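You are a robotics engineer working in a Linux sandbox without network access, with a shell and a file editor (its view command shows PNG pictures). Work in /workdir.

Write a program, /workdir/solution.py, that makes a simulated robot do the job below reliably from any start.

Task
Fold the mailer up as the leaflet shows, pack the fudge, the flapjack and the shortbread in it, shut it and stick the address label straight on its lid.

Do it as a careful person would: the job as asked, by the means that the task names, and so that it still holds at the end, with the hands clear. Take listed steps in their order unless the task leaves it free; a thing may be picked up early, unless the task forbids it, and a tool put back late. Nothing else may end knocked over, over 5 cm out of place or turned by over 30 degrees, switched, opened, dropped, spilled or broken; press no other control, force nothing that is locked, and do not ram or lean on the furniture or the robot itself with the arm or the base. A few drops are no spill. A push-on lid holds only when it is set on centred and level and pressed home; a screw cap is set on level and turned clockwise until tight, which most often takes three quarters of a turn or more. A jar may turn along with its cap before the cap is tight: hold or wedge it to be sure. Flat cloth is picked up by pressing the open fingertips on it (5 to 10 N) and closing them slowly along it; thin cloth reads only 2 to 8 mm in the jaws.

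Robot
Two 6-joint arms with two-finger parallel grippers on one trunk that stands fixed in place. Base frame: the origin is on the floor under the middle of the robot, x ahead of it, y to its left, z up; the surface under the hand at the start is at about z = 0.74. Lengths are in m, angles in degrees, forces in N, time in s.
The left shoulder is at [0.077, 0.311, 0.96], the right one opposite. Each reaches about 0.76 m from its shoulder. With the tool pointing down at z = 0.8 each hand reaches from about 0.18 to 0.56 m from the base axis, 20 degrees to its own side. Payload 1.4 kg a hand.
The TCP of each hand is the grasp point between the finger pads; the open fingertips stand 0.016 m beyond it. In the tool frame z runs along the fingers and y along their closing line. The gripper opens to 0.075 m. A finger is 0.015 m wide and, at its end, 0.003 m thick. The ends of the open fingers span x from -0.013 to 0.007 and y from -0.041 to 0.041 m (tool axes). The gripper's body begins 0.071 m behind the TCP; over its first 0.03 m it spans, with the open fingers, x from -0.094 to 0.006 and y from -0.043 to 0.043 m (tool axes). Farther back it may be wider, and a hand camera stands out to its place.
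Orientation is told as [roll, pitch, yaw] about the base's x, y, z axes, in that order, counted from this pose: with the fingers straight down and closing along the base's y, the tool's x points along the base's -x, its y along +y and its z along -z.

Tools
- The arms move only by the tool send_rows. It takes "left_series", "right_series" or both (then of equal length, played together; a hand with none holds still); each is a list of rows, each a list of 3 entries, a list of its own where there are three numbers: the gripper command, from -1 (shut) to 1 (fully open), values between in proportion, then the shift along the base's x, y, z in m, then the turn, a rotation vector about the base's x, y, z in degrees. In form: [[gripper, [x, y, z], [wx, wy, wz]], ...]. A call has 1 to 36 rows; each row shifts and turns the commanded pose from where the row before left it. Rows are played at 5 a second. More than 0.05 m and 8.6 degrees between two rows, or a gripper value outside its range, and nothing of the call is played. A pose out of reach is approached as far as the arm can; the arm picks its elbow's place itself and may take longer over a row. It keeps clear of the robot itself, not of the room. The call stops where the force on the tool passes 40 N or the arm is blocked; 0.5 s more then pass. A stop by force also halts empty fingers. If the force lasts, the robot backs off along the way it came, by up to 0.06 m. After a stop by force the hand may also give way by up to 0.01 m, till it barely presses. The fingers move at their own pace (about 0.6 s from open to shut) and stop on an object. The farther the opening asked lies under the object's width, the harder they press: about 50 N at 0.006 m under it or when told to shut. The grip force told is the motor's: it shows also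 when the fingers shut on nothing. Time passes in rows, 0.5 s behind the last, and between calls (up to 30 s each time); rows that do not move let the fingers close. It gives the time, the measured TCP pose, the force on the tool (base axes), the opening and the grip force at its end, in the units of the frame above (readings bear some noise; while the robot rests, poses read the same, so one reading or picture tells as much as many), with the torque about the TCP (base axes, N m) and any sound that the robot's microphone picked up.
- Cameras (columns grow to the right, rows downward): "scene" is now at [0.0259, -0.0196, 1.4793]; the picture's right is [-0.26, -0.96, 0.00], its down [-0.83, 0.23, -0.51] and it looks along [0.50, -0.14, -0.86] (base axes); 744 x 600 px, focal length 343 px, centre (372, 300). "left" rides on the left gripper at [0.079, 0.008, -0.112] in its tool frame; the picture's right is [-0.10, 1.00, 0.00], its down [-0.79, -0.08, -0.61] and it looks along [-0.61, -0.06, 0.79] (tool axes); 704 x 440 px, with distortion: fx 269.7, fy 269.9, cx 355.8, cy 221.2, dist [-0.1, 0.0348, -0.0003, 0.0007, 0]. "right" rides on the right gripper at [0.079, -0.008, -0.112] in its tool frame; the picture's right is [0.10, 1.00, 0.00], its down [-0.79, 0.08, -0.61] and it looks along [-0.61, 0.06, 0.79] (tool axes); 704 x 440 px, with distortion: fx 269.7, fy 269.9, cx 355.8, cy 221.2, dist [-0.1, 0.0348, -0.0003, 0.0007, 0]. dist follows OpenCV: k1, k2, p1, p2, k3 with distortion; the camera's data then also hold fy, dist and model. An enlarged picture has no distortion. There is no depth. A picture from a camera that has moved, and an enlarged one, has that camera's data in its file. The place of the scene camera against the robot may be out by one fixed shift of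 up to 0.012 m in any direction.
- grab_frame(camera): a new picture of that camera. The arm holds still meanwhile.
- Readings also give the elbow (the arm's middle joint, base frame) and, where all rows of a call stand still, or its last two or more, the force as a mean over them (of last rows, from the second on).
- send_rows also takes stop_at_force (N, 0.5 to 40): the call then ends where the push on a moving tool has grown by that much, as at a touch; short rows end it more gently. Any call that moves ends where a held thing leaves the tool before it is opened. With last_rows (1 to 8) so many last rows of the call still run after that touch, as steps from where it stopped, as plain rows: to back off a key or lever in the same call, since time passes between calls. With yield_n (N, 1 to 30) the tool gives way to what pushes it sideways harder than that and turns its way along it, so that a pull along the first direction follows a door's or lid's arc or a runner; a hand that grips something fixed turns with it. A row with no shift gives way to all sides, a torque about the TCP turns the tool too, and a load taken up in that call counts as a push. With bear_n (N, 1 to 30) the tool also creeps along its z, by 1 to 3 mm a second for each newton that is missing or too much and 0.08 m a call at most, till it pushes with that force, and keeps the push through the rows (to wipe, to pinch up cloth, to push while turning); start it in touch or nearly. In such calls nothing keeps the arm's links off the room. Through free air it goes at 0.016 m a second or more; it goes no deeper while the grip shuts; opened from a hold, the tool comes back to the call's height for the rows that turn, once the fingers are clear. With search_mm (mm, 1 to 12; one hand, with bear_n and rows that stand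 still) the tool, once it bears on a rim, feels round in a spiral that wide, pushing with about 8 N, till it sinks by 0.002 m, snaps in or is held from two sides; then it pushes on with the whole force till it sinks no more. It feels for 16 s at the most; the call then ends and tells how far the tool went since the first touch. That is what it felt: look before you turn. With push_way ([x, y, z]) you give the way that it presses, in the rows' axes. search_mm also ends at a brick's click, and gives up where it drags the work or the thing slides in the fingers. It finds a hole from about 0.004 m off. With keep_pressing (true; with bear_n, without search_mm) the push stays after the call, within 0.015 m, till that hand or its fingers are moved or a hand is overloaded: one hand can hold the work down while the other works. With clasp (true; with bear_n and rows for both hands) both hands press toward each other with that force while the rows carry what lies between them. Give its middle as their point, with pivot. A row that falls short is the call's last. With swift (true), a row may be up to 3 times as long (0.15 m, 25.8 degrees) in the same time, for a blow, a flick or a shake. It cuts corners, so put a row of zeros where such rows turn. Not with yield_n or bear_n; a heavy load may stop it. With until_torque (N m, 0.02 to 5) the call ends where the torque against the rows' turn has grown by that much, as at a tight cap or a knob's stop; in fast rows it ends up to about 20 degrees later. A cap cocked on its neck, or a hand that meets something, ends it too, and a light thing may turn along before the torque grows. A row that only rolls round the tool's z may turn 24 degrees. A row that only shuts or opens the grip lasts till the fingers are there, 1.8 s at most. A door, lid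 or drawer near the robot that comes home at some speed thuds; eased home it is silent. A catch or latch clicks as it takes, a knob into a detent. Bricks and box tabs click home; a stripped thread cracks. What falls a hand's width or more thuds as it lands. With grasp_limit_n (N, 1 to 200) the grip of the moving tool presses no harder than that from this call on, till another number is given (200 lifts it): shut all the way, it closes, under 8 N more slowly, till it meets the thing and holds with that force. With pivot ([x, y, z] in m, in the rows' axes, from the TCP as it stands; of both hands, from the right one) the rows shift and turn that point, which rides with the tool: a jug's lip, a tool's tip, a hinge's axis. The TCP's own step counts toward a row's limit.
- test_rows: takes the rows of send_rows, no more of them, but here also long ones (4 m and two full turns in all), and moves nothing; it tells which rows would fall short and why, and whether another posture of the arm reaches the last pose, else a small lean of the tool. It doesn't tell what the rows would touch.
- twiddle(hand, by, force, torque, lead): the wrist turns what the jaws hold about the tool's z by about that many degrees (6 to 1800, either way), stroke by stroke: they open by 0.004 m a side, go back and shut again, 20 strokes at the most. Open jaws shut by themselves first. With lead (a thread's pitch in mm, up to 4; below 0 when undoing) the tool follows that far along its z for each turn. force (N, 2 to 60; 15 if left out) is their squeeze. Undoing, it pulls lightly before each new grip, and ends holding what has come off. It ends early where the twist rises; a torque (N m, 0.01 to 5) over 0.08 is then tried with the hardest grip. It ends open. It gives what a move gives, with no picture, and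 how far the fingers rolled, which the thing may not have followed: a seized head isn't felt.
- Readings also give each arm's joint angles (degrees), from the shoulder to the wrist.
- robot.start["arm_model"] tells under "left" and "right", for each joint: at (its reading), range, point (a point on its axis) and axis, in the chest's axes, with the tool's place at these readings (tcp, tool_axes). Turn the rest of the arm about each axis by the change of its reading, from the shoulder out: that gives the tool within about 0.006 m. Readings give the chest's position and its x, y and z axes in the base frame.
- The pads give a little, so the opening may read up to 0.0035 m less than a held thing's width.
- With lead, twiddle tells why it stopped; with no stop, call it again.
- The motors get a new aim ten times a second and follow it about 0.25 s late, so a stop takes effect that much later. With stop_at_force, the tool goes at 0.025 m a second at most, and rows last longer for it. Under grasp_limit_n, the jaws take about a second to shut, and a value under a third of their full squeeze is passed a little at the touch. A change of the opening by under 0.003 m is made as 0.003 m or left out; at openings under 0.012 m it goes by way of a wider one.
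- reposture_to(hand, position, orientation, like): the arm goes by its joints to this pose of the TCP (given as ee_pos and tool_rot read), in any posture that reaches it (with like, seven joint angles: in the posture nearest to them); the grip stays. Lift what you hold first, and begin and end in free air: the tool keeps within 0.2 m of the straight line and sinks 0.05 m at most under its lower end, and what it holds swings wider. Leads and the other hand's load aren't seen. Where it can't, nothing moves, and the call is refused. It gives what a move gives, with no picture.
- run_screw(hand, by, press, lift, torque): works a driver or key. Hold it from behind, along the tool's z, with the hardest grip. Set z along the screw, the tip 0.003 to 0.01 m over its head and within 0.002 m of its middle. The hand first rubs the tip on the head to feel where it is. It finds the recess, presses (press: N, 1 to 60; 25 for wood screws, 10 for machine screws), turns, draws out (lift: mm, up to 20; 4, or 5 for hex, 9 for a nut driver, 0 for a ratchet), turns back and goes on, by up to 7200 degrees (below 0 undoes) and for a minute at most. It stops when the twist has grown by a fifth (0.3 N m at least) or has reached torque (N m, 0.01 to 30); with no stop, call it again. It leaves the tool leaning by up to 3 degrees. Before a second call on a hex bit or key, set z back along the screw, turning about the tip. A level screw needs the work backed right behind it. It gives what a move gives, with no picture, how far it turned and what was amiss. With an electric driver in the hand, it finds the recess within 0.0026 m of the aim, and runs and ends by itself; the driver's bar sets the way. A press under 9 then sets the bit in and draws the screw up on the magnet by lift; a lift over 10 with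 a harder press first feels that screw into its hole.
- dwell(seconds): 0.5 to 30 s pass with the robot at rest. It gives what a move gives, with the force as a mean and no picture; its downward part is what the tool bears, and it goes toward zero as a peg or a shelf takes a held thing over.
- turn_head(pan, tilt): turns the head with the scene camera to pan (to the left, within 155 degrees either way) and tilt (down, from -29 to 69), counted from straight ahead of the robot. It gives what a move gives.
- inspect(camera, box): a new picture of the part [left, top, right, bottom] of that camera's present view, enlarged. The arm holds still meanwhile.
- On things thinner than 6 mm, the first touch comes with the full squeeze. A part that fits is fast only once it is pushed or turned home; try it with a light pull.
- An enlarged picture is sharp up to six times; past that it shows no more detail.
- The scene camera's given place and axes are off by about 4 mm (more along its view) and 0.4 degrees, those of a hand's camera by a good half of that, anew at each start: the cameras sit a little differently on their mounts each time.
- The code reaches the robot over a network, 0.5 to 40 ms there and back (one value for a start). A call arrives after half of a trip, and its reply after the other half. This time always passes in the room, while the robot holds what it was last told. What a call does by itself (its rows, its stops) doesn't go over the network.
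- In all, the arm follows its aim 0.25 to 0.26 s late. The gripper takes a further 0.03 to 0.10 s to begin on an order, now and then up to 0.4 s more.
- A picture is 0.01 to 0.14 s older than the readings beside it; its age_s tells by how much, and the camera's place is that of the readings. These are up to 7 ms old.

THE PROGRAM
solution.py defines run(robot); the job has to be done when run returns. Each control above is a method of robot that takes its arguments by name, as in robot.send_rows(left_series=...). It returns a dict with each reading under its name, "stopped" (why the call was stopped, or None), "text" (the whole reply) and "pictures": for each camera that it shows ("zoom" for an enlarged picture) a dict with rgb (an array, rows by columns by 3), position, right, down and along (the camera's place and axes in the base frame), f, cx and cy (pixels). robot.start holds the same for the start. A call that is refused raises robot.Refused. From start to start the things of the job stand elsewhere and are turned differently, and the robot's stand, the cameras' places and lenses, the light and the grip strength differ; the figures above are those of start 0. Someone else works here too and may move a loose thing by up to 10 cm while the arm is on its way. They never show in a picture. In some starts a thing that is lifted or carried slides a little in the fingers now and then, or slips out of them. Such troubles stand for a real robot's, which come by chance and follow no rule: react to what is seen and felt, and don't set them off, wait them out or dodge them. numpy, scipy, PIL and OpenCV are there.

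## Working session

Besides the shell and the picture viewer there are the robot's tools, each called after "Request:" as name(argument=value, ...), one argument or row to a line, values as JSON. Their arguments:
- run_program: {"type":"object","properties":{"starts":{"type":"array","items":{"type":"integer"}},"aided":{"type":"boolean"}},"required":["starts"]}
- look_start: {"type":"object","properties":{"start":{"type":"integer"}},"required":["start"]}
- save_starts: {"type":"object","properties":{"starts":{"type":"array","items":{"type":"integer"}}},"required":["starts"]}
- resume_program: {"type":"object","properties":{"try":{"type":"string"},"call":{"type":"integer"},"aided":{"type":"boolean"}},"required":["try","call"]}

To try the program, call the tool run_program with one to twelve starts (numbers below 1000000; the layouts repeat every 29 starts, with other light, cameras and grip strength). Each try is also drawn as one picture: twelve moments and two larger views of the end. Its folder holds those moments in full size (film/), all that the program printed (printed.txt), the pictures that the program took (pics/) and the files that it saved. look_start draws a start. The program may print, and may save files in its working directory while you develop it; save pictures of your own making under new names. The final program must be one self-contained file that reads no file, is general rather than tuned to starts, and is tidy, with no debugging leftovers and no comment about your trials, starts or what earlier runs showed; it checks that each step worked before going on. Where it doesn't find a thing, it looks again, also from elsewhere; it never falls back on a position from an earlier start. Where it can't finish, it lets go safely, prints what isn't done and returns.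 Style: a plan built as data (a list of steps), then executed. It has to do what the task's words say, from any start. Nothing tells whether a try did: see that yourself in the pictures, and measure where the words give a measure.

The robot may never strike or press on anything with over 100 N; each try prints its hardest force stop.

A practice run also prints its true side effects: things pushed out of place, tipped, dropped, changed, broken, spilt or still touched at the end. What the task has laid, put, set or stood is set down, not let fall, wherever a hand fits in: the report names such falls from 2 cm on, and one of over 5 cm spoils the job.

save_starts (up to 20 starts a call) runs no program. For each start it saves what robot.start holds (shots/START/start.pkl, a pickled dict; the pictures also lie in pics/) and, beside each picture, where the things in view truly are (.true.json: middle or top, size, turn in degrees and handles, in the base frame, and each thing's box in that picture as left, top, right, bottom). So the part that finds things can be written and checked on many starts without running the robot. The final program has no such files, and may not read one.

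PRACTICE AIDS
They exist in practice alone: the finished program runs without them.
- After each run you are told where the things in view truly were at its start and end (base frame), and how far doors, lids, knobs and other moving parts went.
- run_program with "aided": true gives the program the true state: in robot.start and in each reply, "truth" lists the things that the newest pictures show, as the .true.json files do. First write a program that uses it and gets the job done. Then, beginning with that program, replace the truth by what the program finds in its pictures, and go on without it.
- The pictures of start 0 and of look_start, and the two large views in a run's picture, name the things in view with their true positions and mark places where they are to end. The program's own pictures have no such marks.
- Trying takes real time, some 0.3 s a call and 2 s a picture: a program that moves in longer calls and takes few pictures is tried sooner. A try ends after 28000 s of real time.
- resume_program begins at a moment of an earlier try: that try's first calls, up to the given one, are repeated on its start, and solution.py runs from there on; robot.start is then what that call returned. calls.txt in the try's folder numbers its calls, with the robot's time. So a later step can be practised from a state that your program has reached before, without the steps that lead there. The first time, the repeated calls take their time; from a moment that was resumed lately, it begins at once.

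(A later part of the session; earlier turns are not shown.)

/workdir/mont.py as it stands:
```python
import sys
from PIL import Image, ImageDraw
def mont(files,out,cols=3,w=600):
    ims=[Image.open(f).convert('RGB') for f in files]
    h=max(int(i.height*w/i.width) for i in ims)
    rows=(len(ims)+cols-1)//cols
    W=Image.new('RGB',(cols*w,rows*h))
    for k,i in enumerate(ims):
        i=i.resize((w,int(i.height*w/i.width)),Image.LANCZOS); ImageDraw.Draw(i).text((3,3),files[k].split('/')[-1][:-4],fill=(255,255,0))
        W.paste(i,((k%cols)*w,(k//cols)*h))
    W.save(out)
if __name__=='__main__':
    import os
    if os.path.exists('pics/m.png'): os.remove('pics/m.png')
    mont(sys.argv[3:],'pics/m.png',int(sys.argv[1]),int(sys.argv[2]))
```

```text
truly, parts that move: mailer left front ear turns from 90 (shut) to 0 (open) degrees: -0 at the start, -0 to 136.6 on the way, 89.5 at the end; mailer left inner wall turns from 90 (shut) to 0 (open) degrees: 0 at the start, 0 to 111.1 on the way, 91.1 at the end; mailer left wall top turns from 90 (shut) to 0 (open) degrees: 0 at the start, -0.1 to 99.4 on the way, 88.9 at the end; mailer left outer wall turns from 90 (shut) to 0 (open) degrees: 0 at the start, -1.9 to 90.3 on the way, 89.6 at the end; mailer front wall turns from 90 (shut) to 0 (open) degrees: 0 at the start, -36 to 94.6 on the way, 89.3 at the end; mailer right inner wall turns from 90 (shut) to 0 (open) degrees: 0 at the start, -0.1 to 106 on the way, 91.4 at the end; mailer left back ear turns from 90 (shut) to 0 (open) degrees: 0 at the start, -50 to 159.7 on the way, 89.6 at the end; mailer right wall top turns from 90 (shut) to 0 (open) degrees: 0 at the start, -0.1 to 99.4 on the way, 88.9 at the end
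The label lies 0.8 degrees off straight.
The mailer is folded, packed, shut and labelled.

start 300: the program ran to its end; ended at 713 s after 423 calls; force stops 0; side effects: none; picture: runs/130_start300/film.png
truly, at the start (base frame, m): mailer middle [0.353, 0.026, 0.741], turned -94.0 degrees; fudge middle [0.323, 0.333, 0.756], turned -92.0 degrees; mailer inside top [0.357, 0.026, 0.743], turned -94.0 degrees; flapjack middle [0.41, 0.334, 0.756], turned -89.0 degrees; shortbread middle [0.497, 0.336, 0.756], turned -86.0 degrees; address label middle [0.333, -0.325, 0.815], turned -107.0 degrees; mailer front wall middle [0.258, 0.032, 0.741], turned to 0.0 degrees (shut 90.0, open 0.0); mailer right front ear middle [0.25, -0.09, 0.741], turned to -0.0 degrees (shut 90.0, open 0.0); mailer right outer wall middle [0.344, -0.107, 0.741], turned to 0.0 degrees (shut 90.0, open 0.0); mailer left inner wall middle [0.367, 0.233, 0.741], turned to 0.0 degrees (shut 90.0, open 0.0); mailer left wall top middle [0.365, 0.196, 0.741], turned to 0.0 degrees (shut 90.0, open 0.0); mailer right wall top middle [0.341, -0.145, 0.741], turned to 0.0 degrees (shut 90.0, open 0.0); mailer left outer wall middle [0.362, 0.159, 0.741], turned to 0.0 degrees (shut 90.0, open 0.0); mailer left front ear middle [0.267, 0.155, 0.741], turned to -0.0 degrees (shut 90.0, open 0.0); mailer back wall middle [0.449, 0.019, 0.741], turned to -0.0 degrees (shut 90.0, open 0.0); mailer right inner wall middle [0.339, -0.182, 0.741], turned to 0.0 degrees (shut 90.0, open 0.0)
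truly, at the end (base frame, m): mailer middle [0.439, -0.035, 0.741], turned -90.0 degrees; mailer inside top [0.443, -0.035, 0.743], turned -90.0 degrees; shortbread middle [0.442, -0.032, 0.751], turned -1.0 degrees; address label middle [0.44, -0.059, 0.81], turned -89.0 degrees; label feeder middle [0.37, -0.336, 0.777], turned -107.0 degrees; home bakes board middle [0.41, 0.335, 0.744], turned -89.0 degrees; orange t-shirt middle [0.321, 0.561, 0.751], its own corners (two of the hem, then the upper outer ends) [[0.44, 0.585, 0.753], [0.438, 0.52, 0.749], [0.352, 0.491, 0.749], [0.353, 0.634, 0.751]], the middle of its top edge [0.446, 0.564, 0.748], 27% lying open; mailer right wall top middle [0.439, -0.13, 0.811], turned to 84.0 degrees (shut 90.0, open 0.0); mailer right front ear middle [0.405, -0.13, 0.775], turned to 89.6 degrees (shut 90.0, open 0.0); mailer right outer wall middle [0.439, -0.134, 0.776], turned to 89.7 degrees (shut 90.0, open 0.0); mailer right inner wall middle [0.439, -0.127, 0.777], turned to 96.3 degrees (shut 90.0, open 0.0); mailer right lid wing middle [0.44, -0.123, 0.782], turned to 88.1 degrees (shut 90.0, open 0.0); mailer left wall top middle [0.44, 0.06, 0.811], turned to 85.8 degrees (shut 90.0, open 0.0); mailer left front ear middle [0.405, 0.06, 0.775], turned to 89.5 degrees (shut 90.0, open 0.0); mailer left outer wall middle [0.44, 0.063, 0.776], turned to 89.6 degrees (shut 90.0, open 0.0); mailer left inner wall middle [0.44, 0.056, 0.777], turned to 93.6 degrees (shut 90.0, open 0.0)
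truly, parts that move: mailer front wall turns from 90 (shut) to 0 (open) degrees: 0 at the start, -36.5 to 91.2 on the way, 89.2 at the end; mailer right front ear turns from 90 (shut) to 0 (open) degrees: -0 at the start, -0 to 143.8 on the way, 89.6 at the end; mailer right outer wall turns from 90 (shut) to 0 (open) degrees: 0 at the start, -1.9 to 90.4 on the way, 89.7 at the end; mailer left inner wall turns from 90 (shut) to 0 (open) degrees: 0 at the start, 0 to 108.5 on the way, 93.6 at the end; mailer left wall top turns from 90 (shut) to 0 (open) degrees: 0 at the start, -0.2 to 98.6 on the way, 85.8 at the end; mailer right wall top turns from 90 (shut) to 0 (open) degrees: 0 at the start, -0.1 to 99.2 on the way, 84 at the end; mailer left outer wall turns from 90 (shut) to 0 (open) degrees: 0 at the start, -1.7 to 90.3 on the way, 89.6 at the end; mailer left front ear turns from 90 (shut) to 0 (open) degrees: -0 at the start, -0 to 134 on the way, 89.5 at the end
Trying to pack the fudge: the fudge is not firmly in the jaws.
The label lies 1.9 degrees off straight.
The mailer is folded, packed, shut and labelled.

start 301: the program ran to its end; ended at 681 s after 396 calls; force stops 0; side effects: none; picture: runs/130_start301/film.png
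truly, at the start (base frame, m): mailer middle [0.342, -0.106, 0.741], turned -85.0 degrees; fudge middle [0.335, 0.254, 0.756], turned -86.0 degrees; mailer inside top [0.346, -0.106, 0.743], turned -85.0 degrees; flapjack middle [0.422, 0.264, 0.756], turned -83.0 degrees; shortbread middle [0.508, 0.275, 0.756], turned -80.0 degrees; address label middle [0.362, -0.491, 0.815], turned -59.0 degrees; mailer left inner wall middle [0.325, 0.101, 0.741], turned to 0.0 degrees (shut 90.0, open 0.0); mailer left wall top middle [0.328, 0.064, 0.741], turned to 0.0 degrees (shut 90.0, open 0.0); mailer front wall middle [0.246, -0.114, 0.741], turned to 0.0 degrees (shut 90.0, open 0.0); mailer left outer wall middle [0.331, 0.026, 0.741], turned to 0.0 degrees (shut 90.0, open 0.0); mailer back wall middle [0.438, -0.099, 0.741], turned to -0.0 degrees (shut 90.0, open 0.0); mailer right outer wall middle [0.352, -0.239, 0.741], turned to 0.0 degrees (shut 90.0, open 0.0); mailer left front ear middle [0.237, 0.008, 0.741], turned to -0.0 degrees (shut 90.0, open 0.0); mailer right front ear middle [0.257, -0.236, 0.741], turned to -0.0 degrees (shut 90.0, open 0.0); mailer left back ear middle [0.426, 0.023, 0.741], turned to 0.0 degrees (shut 90.0, open 0.0); mailer right back ear middle [0.446, -0.221, 0.741], turned to 0.0 degrees (shut 90.0, open 0.0)
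truly, at the end (base frame, m): mailer middle [0.454, -0.025, 0.741], turned -90.0 degrees; mailer inside top [0.458, -0.025, 0.743], turned -90.0 degrees; shortbread middle [0.457, -0.028, 0.751], turned 0.0 degrees; address label middle [0.453, -0.046, 0.81], turned -88.0 degrees; orange t-shirt middle [0.321, 0.461, 0.751], its own corners (two of the hem, then the upper outer ends) [[0.44, 0.485, 0.753], [0.438, 0.42, 0.749], [0.352, 0.391, 0.749], [0.353, 0.534, 0.751]], the middle of its top edge [0.446, 0.464, 0.748], 27% lying open; label feeder middle [0.394, -0.471, 0.777], turned -58.0 degrees; home bakes board middle [0.422, 0.264, 0.744], turned -83.0 degrees; mailer right wall top middle [0.454, -0.121, 0.811], turned to 84.0 degrees (shut 90.0, open 0.0); mailer right front ear middle [0.42, -0.121, 0.775], turned to 89.6 degrees (shut 90.0, open 0.0); mailer right outer wall middle [0.455, -0.124, 0.776], turned to 89.7 degrees (shut 90.0, open 0.0); mailer right inner wall middle [0.454, -0.117, 0.777], turned to 96.3 degrees (shut 90.0, open 0.0); mailer right lid wing middle [0.455, -0.113, 0.782], turned to 88.2 degrees (shut 90.0, open 0.0); mailer left wall top middle [0.454, 0.07, 0.811], turned to 84.8 degrees (shut 90.0, open 0.0); mailer left front ear middle [0.419, 0.07, 0.775], turned to 89.5 degrees (shut 90.0, open 0.0); mailer left outer wall middle [0.454, 0.073, 0.776], turned to 89.6 degrees (shut 90.0, open 0.0); mailer left inner wall middle [0.454, 0.066, 0.777], turned to 95.1 degrees (shut 90.0, open 0.0)
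truly, parts that move: mailer left inner wall turns from 90 (shut) to 0 (open) degrees: 0 at the start, 0 to 110.2 on the way, 95.1 at the end; mailer left wall top turns from 90 (shut) to 0 (open) degrees: 0 at the start, 0 to 99.2 on the way, 84.8 at the end; mailer front wall turns from 90 (shut) to 0 (open) degrees: 0 at the start, -38.7 to 91.1 on the way, 89.3 at the end; mailer left outer wall turns from 90 (shut) to 0 (open) degrees: 0 at the start, -2 to 90.3 on the way, 89.6 at the end; mailer back wall turns from 90 (shut) to 0 (open) degrees: -0 at the start, -0.1 to 151.2 on the way, 91.1 at the end; mailer right outer wall turns from 90 (shut) to 0 (open) degrees: 0 at the start, -2.2 to 90.3 on the way, 89.7 at the end; mailer left front ear turns from 90 (shut) to 0 (open) degrees: -0 at the start, -0 to 138.7 on the way, 89.5 at the end; mailer right front ear turns from 90 (shut) to 0 (open) degrees: -0 at the start, -0 to 144.1 on the way, 89.6 at the end
The label lies 1.8 degrees off straight.
The mailer is folded, packed, shut and labelled.

start 302: the program ran to its end; ended at 682 s after 396 calls; force stops 0; side effects: none; picture: runs/130_start302/film.png
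truly, at the start (base frame, m): mailer middle [0.43, -0.02, 0.741], turned -58.0 degrees; fudge middle [0.382, 0.293, 0.756], turned -93.0 degrees; mailer inside top [0.433, -0.017, 0.743], turned -58.0 degrees; flapjack middle [0.469, 0.293, 0.756], turned -90.0 degrees; shortbread middle [0.556, 0.293, 0.756], turned -87.0 degrees; address label middle [0.423, -0.392, 0.815], turned -103.0 degrees; mailer front wall middle [0.348, -0.07, 0.741], turned to 0.0 degrees (shut 90.0, open 0.0); mailer left inner wall middle [0.32, 0.157, 0.741], turned to 0.0 degrees (shut 90.0, open 0.0); mailer left wall top middle [0.34, 0.126, 0.741], turned to 0.0 degrees (shut 90.0, open 0.0); mailer left outer wall middle [0.36, 0.094, 0.741], turned to 0.0 degrees (shut 90.0, open 0.0); mailer left back ear middle [0.446, 0.134, 0.741], turned to 0.0 degrees (shut 90.0, open 0.0); mailer left front ear middle [0.285, 0.035, 0.741], turned to -0.0 degrees (shut 90.0, open 0.0); mailer right front ear middle [0.414, -0.174, 0.741], turned to -0.0 degrees (shut 90.0, open 0.0); home bakes board middle [0.469, 0.293, 0.744], turned -90.0 degrees; mailer right outer wall middle [0.5, -0.133, 0.741], turned to 0.0 degrees (shut 90.0, open 0.0); mailer left lid wing middle [0.533, 0.177, 0.741], turned to 0.0 degrees (shut 90.0, open 0.0)
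truly, at the end (base frame, m): mailer middle [0.454, -0.032, 0.741], turned -90.0 degrees; mailer inside top [0.458, -0.032, 0.743], turned -90.0 degrees; shortbread middle [0.455, -0.032, 0.751], turned 0.0 degrees; address label middle [0.458, -0.052, 0.81], turned -91.0 degrees; label feeder middle [0.46, -0.401, 0.777], turned -103.0 degrees; orange t-shirt middle [0.371, 0.511, 0.751], its own corners (two of the hem, then the upper outer ends) [[0.49, 0.535, 0.753], [0.488, 0.47, 0.749], [0.402, 0.441, 0.749], [0.403, 0.584, 0.751]], the middle of its top edge [0.496, 0.514, 0.748], 27% lying open; home bakes board middle [0.469, 0.293, 0.744], turned -90.0 degrees; mailer right wall top middle [0.453, -0.127, 0.811], turned to 85.7 degrees (shut 90.0, open 0.0); mailer right front ear middle [0.418, -0.127, 0.775], turned to 89.5 degrees (shut 90.0, open 0.0); mailer right outer wall middle [0.453, -0.13, 0.776], turned to 89.6 degrees (shut 90.0, open 0.0); mailer right inner wall middle [0.453, -0.123, 0.777], turned to 94.0 degrees (shut 90.0, open 0.0); mailer right lid wing middle [0.454, -0.119, 0.782], turned to 88.8 degrees (shut 90.0, open 0.0); mailer left wall top middle [0.454, 0.063, 0.81], turned to 93.8 degrees (shut 90.0, open 0.0); mailer left front ear middle [0.42, 0.064, 0.775], turned to 89.5 degrees (shut 90.0, open 0.0); mailer left outer wall middle [0.454, 0.067, 0.776], turned to 89.6 degrees (shut 90.0, open 0.0); mailer left inner wall middle [0.454, 0.06, 0.776], turned to 86.5 degrees (shut 90.0, open 0.0)
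truly, parts that move: mailer front wall turns from 90 (shut) to 0 (open) degrees: 0 at the start, -37.5 to 94.7 on the way, 89.2 at the end; mailer left inner wall turns from 90 (shut) to 0 (open) degrees: 0 at the start, 0 to 110.6 on the way, 86.5 at the end; mailer left wall top turns from 90 (shut) to 0 (open) degrees: 0 at the start, 0 to 99.3 on the way, 93.8 at the end; mailer left outer wall turns from 90 (shut) to 0 (open) degrees: 0 at the start, -1.9 to 90.3 on the way, 89.6 at the end; mailer left back ear turns from 90 (shut) to 0 (open) degrees: 0 at the start, -50.6 to 162.8 on the way, 89.6 at the end; mailer left front ear turns from 90 (shut) to 0 (open) degrees: -0 at the start, -0 to 136 on the way, 89.5 at the end; mailer right front ear turns from 90 (shut) to 0 (open) degrees: -0 at the start, -0 to 145.6 on the way, 89.5 at the end; mailer right outer wall turns from 90 (shut) to 0 (open) degrees: 0 at the start, -2 to 90.3 on the way, 89.6 at the end
The label lies 1.0 degrees off straight.
The mailer is folded, packed, shut and labelled.

start 303: the program ran to its end; ended at 669 s after 386 calls; force stops 0; side effects: none; picture: runs/130_start303/film.png
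truly, at the start (base frame, m): mailer middle [0.42, -0.096, 0.741], turned -61.0 degrees; fudge middle [0.394, 0.278, 0.756], turned -87.0 degrees; mailer inside top [0.424, -0.094, 0.743], turned -61.0 degrees; flapjack middle [0.48, 0.288, 0.756], turned -84.0 degrees; shortbread middle [0.567, 0.297, 0.756], turned -81.0 degrees; address label middle [0.411, -0.391, 0.815], turned -116.0 degrees; orange t-shirt middle [0.371, 0.511, 0.751], its own corners (two of the hem, then the upper outer ends) [[0.49, 0.535, 0.753], [0.488, 0.47, 0.749], [0.402, 0.441, 0.749], [0.403, 0.584, 0.751]], the middle of its top edge [0.496, 0.514, 0.748], 27% lying open; mailer front wall middle [0.336, -0.142, 0.741], turned to 0.0 degrees (shut 90.0, open 0.0); mailer left front ear middle [0.278, -0.034, 0.741], turned to -0.0 degrees (shut 90.0, open 0.0); mailer right front ear middle [0.396, -0.249, 0.741], turned to -0.0 degrees (shut 90.0, open 0.0); mailer left outer wall middle [0.356, 0.021, 0.741], turned to 0.0 degrees (shut 90.0, open 0.0); mailer right outer wall middle [0.484, -0.213, 0.741], turned to 0.0 degrees (shut 90.0, open 0.0); mailer left wall top middle [0.338, 0.054, 0.741], turned to 0.0 degrees (shut 90.0, open 0.0); mailer right wall top middle [0.502, -0.246, 0.741], turned to 0.0 degrees (shut 90.0, open 0.0); mailer back wall middle [0.504, -0.05, 0.741], turned to -0.0 degrees (shut 90.0, open 0.0); mailer left inner wall middle [0.32, 0.086, 0.741], turned to 0.0 degrees (shut 90.0, open 0.0)
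truly, at the end (base frame, m): mailer middle [0.458, -0.027, 0.741], turned -91.0 degrees; shortbread middle [0.46, -0.028, 0.751], turned -1.0 degrees; address label middle [0.459, -0.047, 0.81], turned -92.0 degrees; label feeder middle [0.446, -0.408, 0.777], turned -116.0 degrees; orange t-shirt middle [0.371, 0.511, 0.751], its own corners (two of the hem, then the upper outer ends) [[0.49, 0.535, 0.753], [0.488, 0.47, 0.749], [0.402, 0.441, 0.749], [0.403, 0.584, 0.751]], the middle of its top edge [0.496, 0.514, 0.748], 27% lying open; home bakes board middle [0.48, 0.288, 0.744], turned -84.0 degrees; mailer right wall top middle [0.456, -0.122, 0.811], turned to 83.7 degrees (shut 90.0, open 0.0); mailer right front ear middle [0.421, -0.121, 0.775], turned to 89.6 degrees (shut 90.0, open 0.0); mailer right outer wall middle [0.456, -0.125, 0.776], turned to 89.7 degrees (shut 90.0, open 0.0); mailer right inner wall middle [0.456, -0.119, 0.777], turned to 96.6 degrees (shut 90.0, open 0.0); mailer right lid wing middle [0.457, -0.115, 0.782], turned to 88.1 degrees (shut 90.0, open 0.0); mailer left wall top middle [0.46, 0.068, 0.811], turned to 84.6 degrees (shut 90.0, open 0.0); mailer left front ear middle [0.425, 0.069, 0.775], turned to 89.5 degrees (shut 90.0, open 0.0); mailer left outer wall middle [0.46, 0.072, 0.776], turned to 89.6 degrees (shut 90.0, open 0.0); mailer left inner wall middle [0.46, 0.065, 0.777], turned to 95.1 degrees (shut 90.0, open 0.0); mailer left lid wing middle [0.46, 0.061, 0.782], turned to 88.9 degrees (shut 90.0, open 0.0)
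truly, parts that move: mailer front wall turns from 90 (shut) to 0 (open) degrees: 0 at the start, -36.6 to 98.2 on the way, 89.3 at the end; mailer left front ear turns from 90 (shut) to 0 (open) degrees: -0 at the start, -0 to 138.2 on the way, 89.5 at the end; mailer right front ear turns from 90 (shut) to 0 (open) degrees: -0 at the start, -0 to 140.7 on the way, 89.6 at the end; mailer left outer wall turns from 90 (shut) to 0 (open) degrees: 0 at the start, -1.7 to 90.4 on the way, 89.6 at the end; mailer right outer wall turns from 90 (shut) to 0 (open) degrees: 0 at the start, -1.9 to 90.4 on the way, 89.7 at the end; mailer left wall top turns from 90 (shut) to 0 (open) degrees: 0 at the start, 0 to 99.1 on the way, 84.6 at the end; mailer right wall top turns from 90 (shut) to 0 (open) degrees: 0 at the start, -0.1 to 99.6 on the way, 83.7 at the end; mailer back wall turns from 90 (shut) to 0 (open) degrees: -0 at the start, -0.1 to 151.5 on the way, 91.1 at the end
The label lies 0.5 degrees off straight.
The mailer is folded, packed, shut and labelled.

start 304: the program ran to its end; ended at 656 s after 382 calls; force stops 0; side effects: none; picture: runs/130_start304/film.png
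truly, at the start (base frame, m): mailer middle [0.387, -0.096, 0.741], turned -108.0 degrees; fudge middle [0.481, 0.236, 0.756], turned 91.0 degrees; mailer inside top [0.39, -0.097, 0.743], turned -108.0 degrees; flapjack middle [0.394, 0.23, 0.756], turned 94.0 degrees; shortbread middle [0.308, 0.223, 0.756], turned 97.0 degrees; address label middle [0.4, -0.49, 0.815], turned -102.0 degrees; mailer right outer wall middle [0.346, -0.223, 0.741], turned to 0.0 degrees (shut 90.0, open 0.0); mailer right wall top middle [0.334, -0.259, 0.741], turned to 0.0 degrees (shut 90.0, open 0.0); orange t-shirt middle [0.37, 0.411, 0.751], its own corners (two of the hem, then the upper outer ends) [[0.49, 0.435, 0.753], [0.488, 0.37, 0.749], [0.402, 0.341, 0.749], [0.403, 0.484, 0.751]], the middle of its top edge [0.496, 0.414, 0.748], 27% lying open; mailer right front ear middle [0.259, -0.184, 0.741], turned to -0.0 degrees (shut 90.0, open 0.0); mailer right back ear middle [0.439, -0.242, 0.741], turned to 0.0 degrees (shut 90.0, open 0.0); mailer right inner wall middle [0.323, -0.294, 0.741], turned to 0.0 degrees (shut 90.0, open 0.0); mailer front wall middle [0.295, -0.067, 0.741], turned to 0.0 degrees (shut 90.0, open 0.0); mailer back wall middle [0.478, -0.125, 0.741], turned to -0.0 degrees (shut 90.0, open 0.0); mailer right lid wing middle [0.534, -0.262, 0.741], turned to 0.0 degrees (shut 90.0, open 0.0); mailer lid middle [0.568, -0.154, 0.741], turned to -0.0 degrees (shut 90.0, open 0.0)
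truly, at the end (base frame, m): mailer middle [0.448, -0.02, 0.741], turned -89.0 degrees; shortbread middle [0.448, -0.021, 0.751], turned -179.0 degrees; address label middle [0.45, -0.042, 0.81], turned -88.0 degrees; orange t-shirt middle [0.37, 0.411, 0.751], its own corners (two of the hem, then the upper outer ends) [[0.49, 0.435, 0.753], [0.488, 0.37, 0.749], [0.402, 0.341, 0.749], [0.403, 0.484, 0.751]], the middle of its top edge [0.496, 0.414, 0.748], 27% lying open; label feeder middle [0.438, -0.498, 0.777], turned -102.0 degrees; home bakes board middle [0.394, 0.231, 0.744], turned 94.0 degrees; mailer right wall top middle [0.45, -0.115, 0.811], turned to 84.0 degrees (shut 90.0, open 0.0); mailer right front ear middle [0.416, -0.115, 0.775], turned to 89.6 degrees (shut 90.0, open 0.0); mailer right outer wall middle [0.45, -0.118, 0.776], turned to 89.7 degrees (shut 90.0, open 0.0); mailer right inner wall middle [0.45, -0.112, 0.777], turned to 96.4 degrees (shut 90.0, open 0.0); mailer right lid wing middle [0.451, -0.107, 0.782], turned to 88.1 degrees (shut 90.0, open 0.0); mailer right back ear middle [0.484, -0.114, 0.774], turned to 89.6 degrees (shut 90.0, open 0.0); mailer left wall top middle [0.446, 0.076, 0.811], turned to 88.7 degrees (shut 90.0, open 0.0); mailer left front ear middle [0.412, 0.075, 0.775], turned to 89.5 degrees (shut 90.0, open 0.0); mailer left outer wall middle [0.446, 0.079, 0.776], turned to 89.6 degrees (shut 90.0, open 0.0); mailer left inner wall middle [0.446, 0.072, 0.777], turned to 91.6 degrees (shut 90.0, open 0.0)
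truly, parts that move: mailer right outer wall turns from 90 (shut) to 0 (open) degrees: 0 at the start, -1.7 to 90.4 on the way, 89.7 at the end; mailer right wall top turns from 90 (shut) to 0 (open) degrees: 0 at the start, -0.1 to 99.2 on the way, 84 at the end; mailer right front ear turns from 90 (shut) to 0 (open) degrees: -0 at the start, -0 to 138.9 on the way, 89.6 at the end; mailer right back ear turns from 90 (shut) to 0 (open) degrees: 0 at the start, -23 to 163.1 on the way, 89.6 at the end; mailer right inner wall turns from 90 (shut) to 0 (open) degrees: 0 at the start, -0.1 to 109.9 on the way, 96.4 at the end; mailer front wall turns from 90 (shut) to 0 (open) degrees: 0 at the start, -36.3 to 91.1 on the way, 89.2 at the end; mailer back wall turns from 90 (shut) to 0 (open) degrees: -0 at the start, -0.1 to 151.8 on the way, 91.1 at the end; mailer right lid wing turns from 90 (shut) to 0 (open) degrees: 0 at the start, -1.2 to 93.8 on the way, 88.1 at the end
The label lies 1.7 degrees off straight.
The mailer is folded, packed, shut and labelled.

start 305: the program ran to its end; ended at 689 s after 408 calls; force stops 0; side effects: none; picture: runs/130_start305/film.png
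truly, at the start (base frame, m): mailer middle [0.335, -0.14, 0.741], turned -68.0 degrees; fudge middle [0.307, 0.24, 0.756], turned -99.0 degrees; mailer inside top [0.339, -0.138, 0.743], turned -68.0 degrees; flapjack middle [0.394, 0.231, 0.756], turned -96.0 degrees; shortbread middle [0.48, 0.221, 0.756], turned -93.0 degrees; address label middle [0.329, -0.49, 0.815], turned -80.0 degrees; mailer front wall middle [0.247, -0.175, 0.741], turned to 0.0 degrees (shut 90.0, open 0.0); mailer left outer wall middle [0.286, -0.016, 0.741], turned to 0.0 degrees (shut 90.0, open 0.0); mailer left front ear middle [0.202, -0.061, 0.741], turned to -0.0 degrees (shut 90.0, open 0.0); mailer back wall middle [0.425, -0.103, 0.741], turned to -0.0 degrees (shut 90.0, open 0.0); mailer left inner wall middle [0.257, 0.053, 0.741], turned to 0.0 degrees (shut 90.0, open 0.0); mailer left wall top middle [0.271, 0.019, 0.741], turned to 0.0 degrees (shut 90.0, open 0.0); mailer left back ear middle [0.377, 0.01, 0.741], turned to 0.0 degrees (shut 90.0, open 0.0); mailer right outer wall middle [0.385, -0.263, 0.741], turned to 0.0 degrees (shut 90.0, open 0.0); mailer right front ear middle [0.294, -0.289, 0.741], turned to -0.0 degrees (shut 90.0, open 0.0); home bakes board middle [0.394, 0.231, 0.744], turned -96.0 degrees
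truly, at the end (base frame, m): mailer middle [0.439, -0.039, 0.741], turned -93.0 degrees; mailer inside top [0.443, -0.04, 0.743], turned -93.0 degrees; shortbread middle [0.445, -0.04, 0.751], turned -3.0 degrees; address label middle [0.437, -0.063, 0.81], turned -94.0 degrees; label feeder middle [0.367, -0.483, 0.777], turned -80.0 degrees; orange t-shirt middle [0.321, 0.461, 0.751], its own corners (two of the hem, then the upper outer ends) [[0.44, 0.485, 0.753], [0.438, 0.42, 0.749], [0.352, 0.391, 0.749], [0.353, 0.534, 0.751]], the middle of its top edge [0.446, 0.464, 0.748], 27% lying open; home bakes board middle [0.394, 0.231, 0.744], turned -96.0 degrees; mailer right wall top middle [0.434, -0.134, 0.811], turned to 84.7 degrees (shut 90.0, open 0.0); mailer right front ear middle [0.4, -0.132, 0.775], turned to 89.6 degrees (shut 90.0, open 0.0); mailer right outer wall middle [0.434, -0.138, 0.776], turned to 89.7 degrees (shut 90.0, open 0.0); mailer right inner wall middle [0.434, -0.131, 0.777], turned to 95.6 degrees (shut 90.0, open 0.0); mailer right lid wing middle [0.435, -0.127, 0.782], turned to 88.1 degrees (shut 90.0, open 0.0); mailer left wall top middle [0.445, 0.056, 0.811], turned to 87.3 degrees (shut 90.0, open 0.0); mailer left front ear middle [0.411, 0.057, 0.775], turned to 89.5 degrees (shut 90.0, open 0.0); mailer left outer wall middle [0.445, 0.059, 0.776], turned to 89.6 degrees (shut 90.0, open 0.0); mailer left inner wall middle [0.445, 0.052, 0.777], turned to 93.0 degrees (shut 90.0, open 0.0)
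truly, parts that move: mailer front wall turns from 90 (shut) to 0 (open) degrees: 0 at the start, -38.3 to 91.5 on the way, 89.3 at the end; mailer left outer wall turns from 90 (shut) to 0 (open) degrees: 0 at the start, -2 to 90.3 on the way, 89.6 at the end; mailer left front ear turns from 90 (shut) to 0 (open) degrees: -0 at the start, -0 to 137.2 on the way, 89.5 at the end; mailer back wall turns from 90 (shut) to 0 (open) degrees: -0 at the start, -0.4 to 151 on the way, 91.1 at the end; mailer left inner wall turns from 90 (shut) to 0 (open) degrees: 0 at the start, 0 to 109.2 on the way, 93 at the end; mailer left wall top turns from 90 (shut) to 0 (open) degrees: 0 at the start, 0 to 99.1 on the way, 87.3 at the end; mailer left back ear turns from 90 (shut) to 0 (open) degrees: 0 at the start, -47.8 to 162.3 on the way, 89.6 at the end; mailer right outer wall turns from 90 (shut) to 0 (open) degrees: 0 at the start, -2.3 to 90.3 on the way, 89.7 at the end
The label lies 0.2 degrees off straight.
The mailer is folded, packed, shut and labelled.

start 306: the program ran to its end; ended at 730 s after 418 calls; force stops 0; side effects: none; picture: runs/130_start306/film.png
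truly, at the start (base frame, m): mailer middle [0.325, 0.014, 0.741], turned -120.0 degrees; fudge middle [0.275, 0.421, 0.756], turned -94.0 degrees; mailer inside top [0.329, 0.012, 0.743], turned -120.0 degrees; flapjack middle [0.362, 0.419, 0.756], turned -91.0 degrees; shortbread middle [0.449, 0.417, 0.756], turned -88.0 degrees; address label middle [0.327, -0.28, 0.815], turned -55.0 degrees; mailer front wall middle [0.243, 0.061, 0.741], turned to 0.0 degrees (shut 90.0, open 0.0); home bakes board middle [0.362, 0.419, 0.744], turned -91.0 degrees; mailer right front ear middle [0.182, -0.045, 0.741], turned to -0.0 degrees (shut 90.0, open 0.0); mailer right outer wall middle [0.259, -0.102, 0.741], turned to 0.0 degrees (shut 90.0, open 0.0); mailer back wall middle [0.409, -0.035, 0.741], turned to -0.0 degrees (shut 90.0, open 0.0); mailer left front ear middle [0.305, 0.167, 0.741], turned to -0.0 degrees (shut 90.0, open 0.0); mailer right wall top middle [0.24, -0.134, 0.741], turned to 0.0 degrees (shut 90.0, open 0.0); mailer left outer wall middle [0.392, 0.129, 0.741], turned to 0.0 degrees (shut 90.0, open 0.0); mailer left inner wall middle [0.43, 0.194, 0.741], turned to 0.0 degrees (shut 90.0, open 0.0); mailer right back ear middle [0.346, -0.14, 0.741], turned to 0.0 degrees (shut 90.0, open 0.0)
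truly, at the end (base frame, m): mailer middle [0.449, -0.025, 0.741], turned -91.0 degrees; mailer inside top [0.453, -0.025, 0.743], turned -91.0 degrees; shortbread middle [0.451, -0.026, 0.751], turned 0.0 degrees; address label middle [0.45, -0.045, 0.81], turned -91.0 degrees; label feeder middle [0.358, -0.258, 0.777], turned -55.0 degrees; home bakes board middle [0.362, 0.419, 0.744], turned -91.0 degrees; mailer right wall top middle [0.448, -0.12, 0.811], turned to 82.3 degrees (shut 90.0, open 0.0); mailer right front ear middle [0.414, -0.12, 0.775], turned to 89.6 degrees (shut 90.0, open 0.0); orange t-shirt middle [0.271, 0.611, 0.751], its own corners (two of the hem, then the upper outer ends) [[0.39, 0.635, 0.753], [0.388, 0.57, 0.749], [0.302, 0.541, 0.749], [0.303, 0.684, 0.751]], the middle of its top edge [0.396, 0.614, 0.748], 27% lying open; mailer right outer wall middle [0.448, -0.123, 0.776], turned to 89.7 degrees (shut 90.0, open 0.0); mailer right inner wall middle [0.448, -0.117, 0.777], turned to 98.0 degrees (shut 90.0, open 0.0); mailer right lid wing middle [0.449, -0.113, 0.782], turned to 88.1 degrees (shut 90.0, open 0.0); mailer left wall top middle [0.45, 0.07, 0.811], turned to 83.5 degrees (shut 90.0, open 0.0); mailer left front ear middle [0.416, 0.071, 0.775], turned to 89.6 degrees (shut 90.0, open 0.0); mailer left outer wall middle [0.45, 0.074, 0.776], turned to 89.7 degrees (shut 90.0, open 0.0); mailer left inner wall middle [0.45, 0.067, 0.777], turned to 96.7 degrees (shut 90.0, open 0.0)
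truly, parts that move: mailer front wall turns from 90 (shut) to 0 (open) degrees: 0 at the start, -37.1 to 97.4 on the way, 89.3 at the end; mailer right front ear turns from 90 (shut) to 0 (open) degrees: -0 at the start, -0 to 139.1 on the way, 89.6 at the end; mailer right outer wall turns from 90 (shut) to 0 (open) degrees: 0 at the start, -1.8 to 90.4 on the way, 89.7 at the end; mailer back wall turns from 90 (shut) to 0 (open) degrees: -0 at the start, -0.1 to 152.2 on the way, 91.1 at the end; mailer left front ear turns from 90 (shut) to 0 (open) degrees: -0 at the start, -0 to 138.3 on the way, 89.6 at the end; mailer right wall top turns from 90 (shut) to 0 (open) degrees: 0 at the start, -0.1 to 99.4 on the way, 82.3 at the end; mailer left outer wall turns from 90 (shut) to 0 (open) degrees: 0 at the start, -1.8 to 90.4 on the way, 89.7 at the end; mailer left inner wall turns from 90 (shut) to 0 (open) degrees: 0 at the start, 0 to 110.2 on the way, 96.7 at the end
The label lies 1.2 degrees off straight.
The mailer is folded, packed, shut and labelled.

start 307: the program ran to its end; ended at 714 s after 425 calls; force stops 0; side effects: none; picture: runs/130_start307/film.png
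truly, at the start (base frame, m): mailer middle [0.357, 0.038, 0.741], turned -105.0 degrees; fudge middle [0.573, 0.343, 0.756], turned 74.0 degrees; mailer inside top [0.361, 0.037, 0.743], turned -105.0 degrees; flapjack middle [0.488, 0.363, 0.756], turned 77.0 degrees; shortbread middle [0.403, 0.382, 0.756], turned 80.0 degrees; address label middle [0.39, -0.333, 0.815], turned -91.0 degrees; label feeder middle [0.428, -0.334, 0.777], turned -91.0 degrees; mailer left front ear middle [0.298, 0.181, 0.741], turned to -0.0 degrees (shut 90.0, open 0.0); mailer left wall top middle [0.402, 0.203, 0.741], turned to 0.0 degrees (shut 90.0, open 0.0); mailer left inner wall middle [0.412, 0.239, 0.741], turned to 0.0 degrees (shut 90.0, open 0.0); mailer left outer wall middle [0.392, 0.166, 0.741], turned to 0.0 degrees (shut 90.0, open 0.0); mailer right inner wall middle [0.303, -0.163, 0.741], turned to 0.0 degrees (shut 90.0, open 0.0); mailer front wall middle [0.265, 0.063, 0.741], turned to 0.0 degrees (shut 90.0, open 0.0); mailer left back ear middle [0.481, 0.132, 0.741], turned to 0.0 degrees (shut 90.0, open 0.0); home bakes board middle [0.488, 0.363, 0.744], turned 77.0 degrees; mailer right wall top middle [0.313, -0.127, 0.741], turned to 0.0 degrees (shut 90.0, open 0.0)
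truly, at the end (base frame, m): mailer middle [0.468, -0.036, 0.741], turned -91.0 degrees; shortbread middle [0.467, -0.038, 0.751], turned -2.0 degrees; address label middle [0.471, -0.059, 0.81], turned -90.0 degrees; label feeder middle [0.428, -0.334, 0.777], turned -91.0 degrees; home bakes board middle [0.488, 0.363, 0.744], turned 77.0 degrees; orange t-shirt middle [0.321, 0.561, 0.751], its own corners (two of the hem, then the upper outer ends) [[0.44, 0.585, 0.753], [0.438, 0.52, 0.749], [0.352, 0.491, 0.749], [0.353, 0.634, 0.751]], the middle of its top edge [0.446, 0.564, 0.748], 27% lying open; mailer right wall top middle [0.465, -0.131, 0.811], turned to 84.5 degrees (shut 90.0, open 0.0); mailer right front ear middle [0.431, -0.131, 0.775], turned to 89.6 degrees (shut 90.0, open 0.0); mailer right outer wall middle [0.465, -0.135, 0.776], turned to 89.7 degrees (shut 90.0, open 0.0); mailer right inner wall middle [0.465, -0.128, 0.777], turned to 95.8 degrees (shut 90.0, open 0.0); mailer right lid wing middle [0.466, -0.124, 0.782], turned to 88.1 degrees (shut 90.0, open 0.0); mailer left wall top middle [0.47, 0.059, 0.811], turned to 82.8 degrees (shut 90.0, open 0.0); mailer left front ear middle [0.435, 0.06, 0.775], turned to 89.5 degrees (shut 90.0, open 0.0); mailer left outer wall middle [0.47, 0.062, 0.776], turned to 89.6 degrees (shut 90.0, open 0.0); mailer left inner wall middle [0.47, 0.055, 0.777], turned to 96.6 degrees (shut 90.0, open 0.0); mailer left lid wing middle [0.47, 0.051, 0.782], turned to 89.1 degrees (shut 90.0, open 0.0)
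truly, parts that move: mailer left front ear turns from 90 (shut) to 0 (open) degrees: -0 at the start, -0 to 139.4 on the way, 89.5 at the end; mailer left wall top turns from 90 (shut) to 0 (open) degrees: 0 at the start, 0 to 98.1 on the way, 82.8 at the end; mailer left inner wall turns from 90 (shut) to 0 (open) degrees: 0 at the start, 0 to 101.7 on the way, 96.6 at the end; mailer left outer wall turns from 90 (shut) to 0 (open) degrees: 0 at the start, -1.3 to 90.3 on the way, 89.6 at the end; mailer right inner wall turns from 90 (shut) to 0 (open) degrees: 0 at the start, -0.1 to 110 on the way, 95.8 at the end; mailer front wall turns from 90 (shut) to 0 (open) degrees: 0 at the start, -36.5 to 91.1 on the way, 89.3 at the end; mailer left back ear turns from 90 (shut) to 0 (open) degrees: 0 at the start, -49.7 to 165 on the way, 89.6 at the end; mailer right wall top turns from 90 (shut) to 0 (open) degrees: 0 at the start, 0 to 99.2 on the way, 84.5 at the end
Trying to pack the flapjack: the flapjack is not firmly in the jaws.
The label lies 1.5 degrees off straight.
The mailer is folded, packed, shut and labelled.

start 308: the program ran to its end; ended at 681 s after 394 calls; force stops 0; side effects: none; picture: runs/130_start308/film.png
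truly, at the start (base frame, m): mailer middle [0.356, -0.034, 0.741], turned -85.0 degrees; fudge middle [0.351, 0.298, 0.756], turned -84.0 degrees; mailer inside top [0.36, -0.034, 0.743], turned -85.0 degrees; flapjack middle [0.437, 0.311, 0.756], turned -81.0 degrees; shortbread middle [0.523, 0.324, 0.756], turned -78.0 degrees; address label middle [0.333, -0.431, 0.815], turned -97.0 degrees; orange t-shirt middle [0.321, 0.511, 0.751], its own corners (two of the hem, then the upper outer ends) [[0.44, 0.535, 0.753], [0.438, 0.47, 0.749], [0.352, 0.441, 0.749], [0.353, 0.584, 0.751]], the middle of its top edge [0.446, 0.514, 0.748], 27% lying open; mailer front wall middle [0.261, -0.042, 0.741], turned to 0.0 degrees (shut 90.0, open 0.0); mailer right front ear middle [0.272, -0.164, 0.741], turned to -0.0 degrees (shut 90.0, open 0.0); mailer right outer wall middle [0.367, -0.167, 0.741], turned to 0.0 degrees (shut 90.0, open 0.0); mailer right wall top middle [0.37, -0.205, 0.741], turned to 0.0 degrees (shut 90.0, open 0.0); mailer left front ear middle [0.252, 0.08, 0.741], turned to -0.0 degrees (shut 90.0, open 0.0); mailer right inner wall middle [0.373, -0.242, 0.741], turned to 0.0 degrees (shut 90.0, open 0.0); mailer back wall middle [0.452, -0.027, 0.741], turned to -0.0 degrees (shut 90.0, open 0.0); mailer right back ear middle [0.46, -0.149, 0.741], turned to 0.0 degrees (shut 90.0, open 0.0); mailer left outer wall middle [0.345, 0.098, 0.741], turned to 0.0 degrees (shut 90.0, open 0.0)
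truly, at the end (base frame, m): mailer middle [0.446, -0.022, 0.741], turned -90.0 degrees; shortbread middle [0.446, -0.02, 0.751], turned -1.0 degrees; address label middle [0.449, -0.043, 0.81], turned -90.0 degrees; label feeder middle [0.371, -0.436, 0.777], turned -97.0 degrees; orange t-shirt middle [0.321, 0.511, 0.751], its own corners (two of the hem, then the upper outer ends) [[0.44, 0.535, 0.753], [0.438, 0.47, 0.749], [0.352, 0.441, 0.749], [0.353, 0.584, 0.751]], the middle of its top edge [0.446, 0.514, 0.748], 27% lying open; home bakes board middle [0.437, 0.311, 0.744], turned -81.0 degrees; mailer right wall top middle [0.445, -0.117, 0.811], turned to 83.9 degrees (shut 90.0, open 0.0); mailer right front ear middle [0.411, -0.117, 0.775], turned to 89.6 degrees (shut 90.0, open 0.0); mailer right outer wall middle [0.445, -0.12, 0.776], turned to 89.7 degrees (shut 90.0, open 0.0); mailer right inner wall middle [0.445, -0.114, 0.777], turned to 96.4 degrees (shut 90.0, open 0.0); mailer right lid wing middle [0.446, -0.11, 0.782], turned to 88.1 degrees (shut 90.0, open 0.0); mailer left wall top middle [0.446, 0.073, 0.811], turned to 82.1 degrees (shut 90.0, open 0.0); mailer left front ear middle [0.412, 0.073, 0.775], turned to 89.5 degrees (shut 90.0, open 0.0); mailer left outer wall middle [0.446, 0.077, 0.776], turned to 89.7 degrees (shut 90.0, open 0.0); mailer left inner wall middle [0.446, 0.069, 0.777], turned to 97.3 degrees (shut 90.0, open 0.0); mailer left lid wing middle [0.447, 0.065, 0.782], turned to 89.1 degrees (shut 90.0, open 0.0)
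truly, parts that move: mailer front wall turns from 90 (shut) to 0 (open) degrees: 0 at the start, -35.6 to 92.1 on the way, 89.3 at the end; mailer right front ear turns from 90 (shut) to 0 (open) degrees: -0 at the start, -0 to 136.3 on the way, 89.6 at the end; mailer right outer wall turns from 90 (shut) to 0 (open) degrees: 0 at the start, -1.8 to 90.4 on the way, 89.7 at the end; mailer right wall top turns from 90 (shut) to 0 (open) degrees: 0 at the start, -0.1 to 99.5 on the way, 83.9 at the end; mailer left front ear turns from 90 (shut) to 0 (open) degrees: -0 at the start, -0 to 137.7 on the way, 89.5 at the end; mailer right inner wall turns from 90 (shut) to 0 (open) degrees: 0 at the start, -0.1 to 110.8 on the way, 96.4 at the end; mailer back wall turns from 90 (shut) to 0 (open) degrees: -0 at the start, -0.1 to 151.4 on the way, 91.1 at the end; mailer right back ear turns from 90 (shut) to 0 (open) degrees: 0 at the start, -22 to 161.3 on the way, 89.6 at the end
The label lies 0.1 degrees off straight.
The mailer is folded, packed, shut and labelled.
```

```bash
cd /workdir && cmp solution.py final_v5.py && echo same && wc -l solution.py && F=$(for s in $(seq 297 308); do ls runs/130_start$s/pics/*zoom.png | tail -1; done); python3 mont.py 4 380 $F && cp pics/m.png pics/m_end130.png; F=$(for s in $(seq 297 308); do ls runs/130_start$s/pics/*zoom.png | tail -16 | head -1; done); python3 mont.py 4 380 $F && cp pics/m.png pics/m_pack130.png
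```

```text
same
1799 solution.py
```

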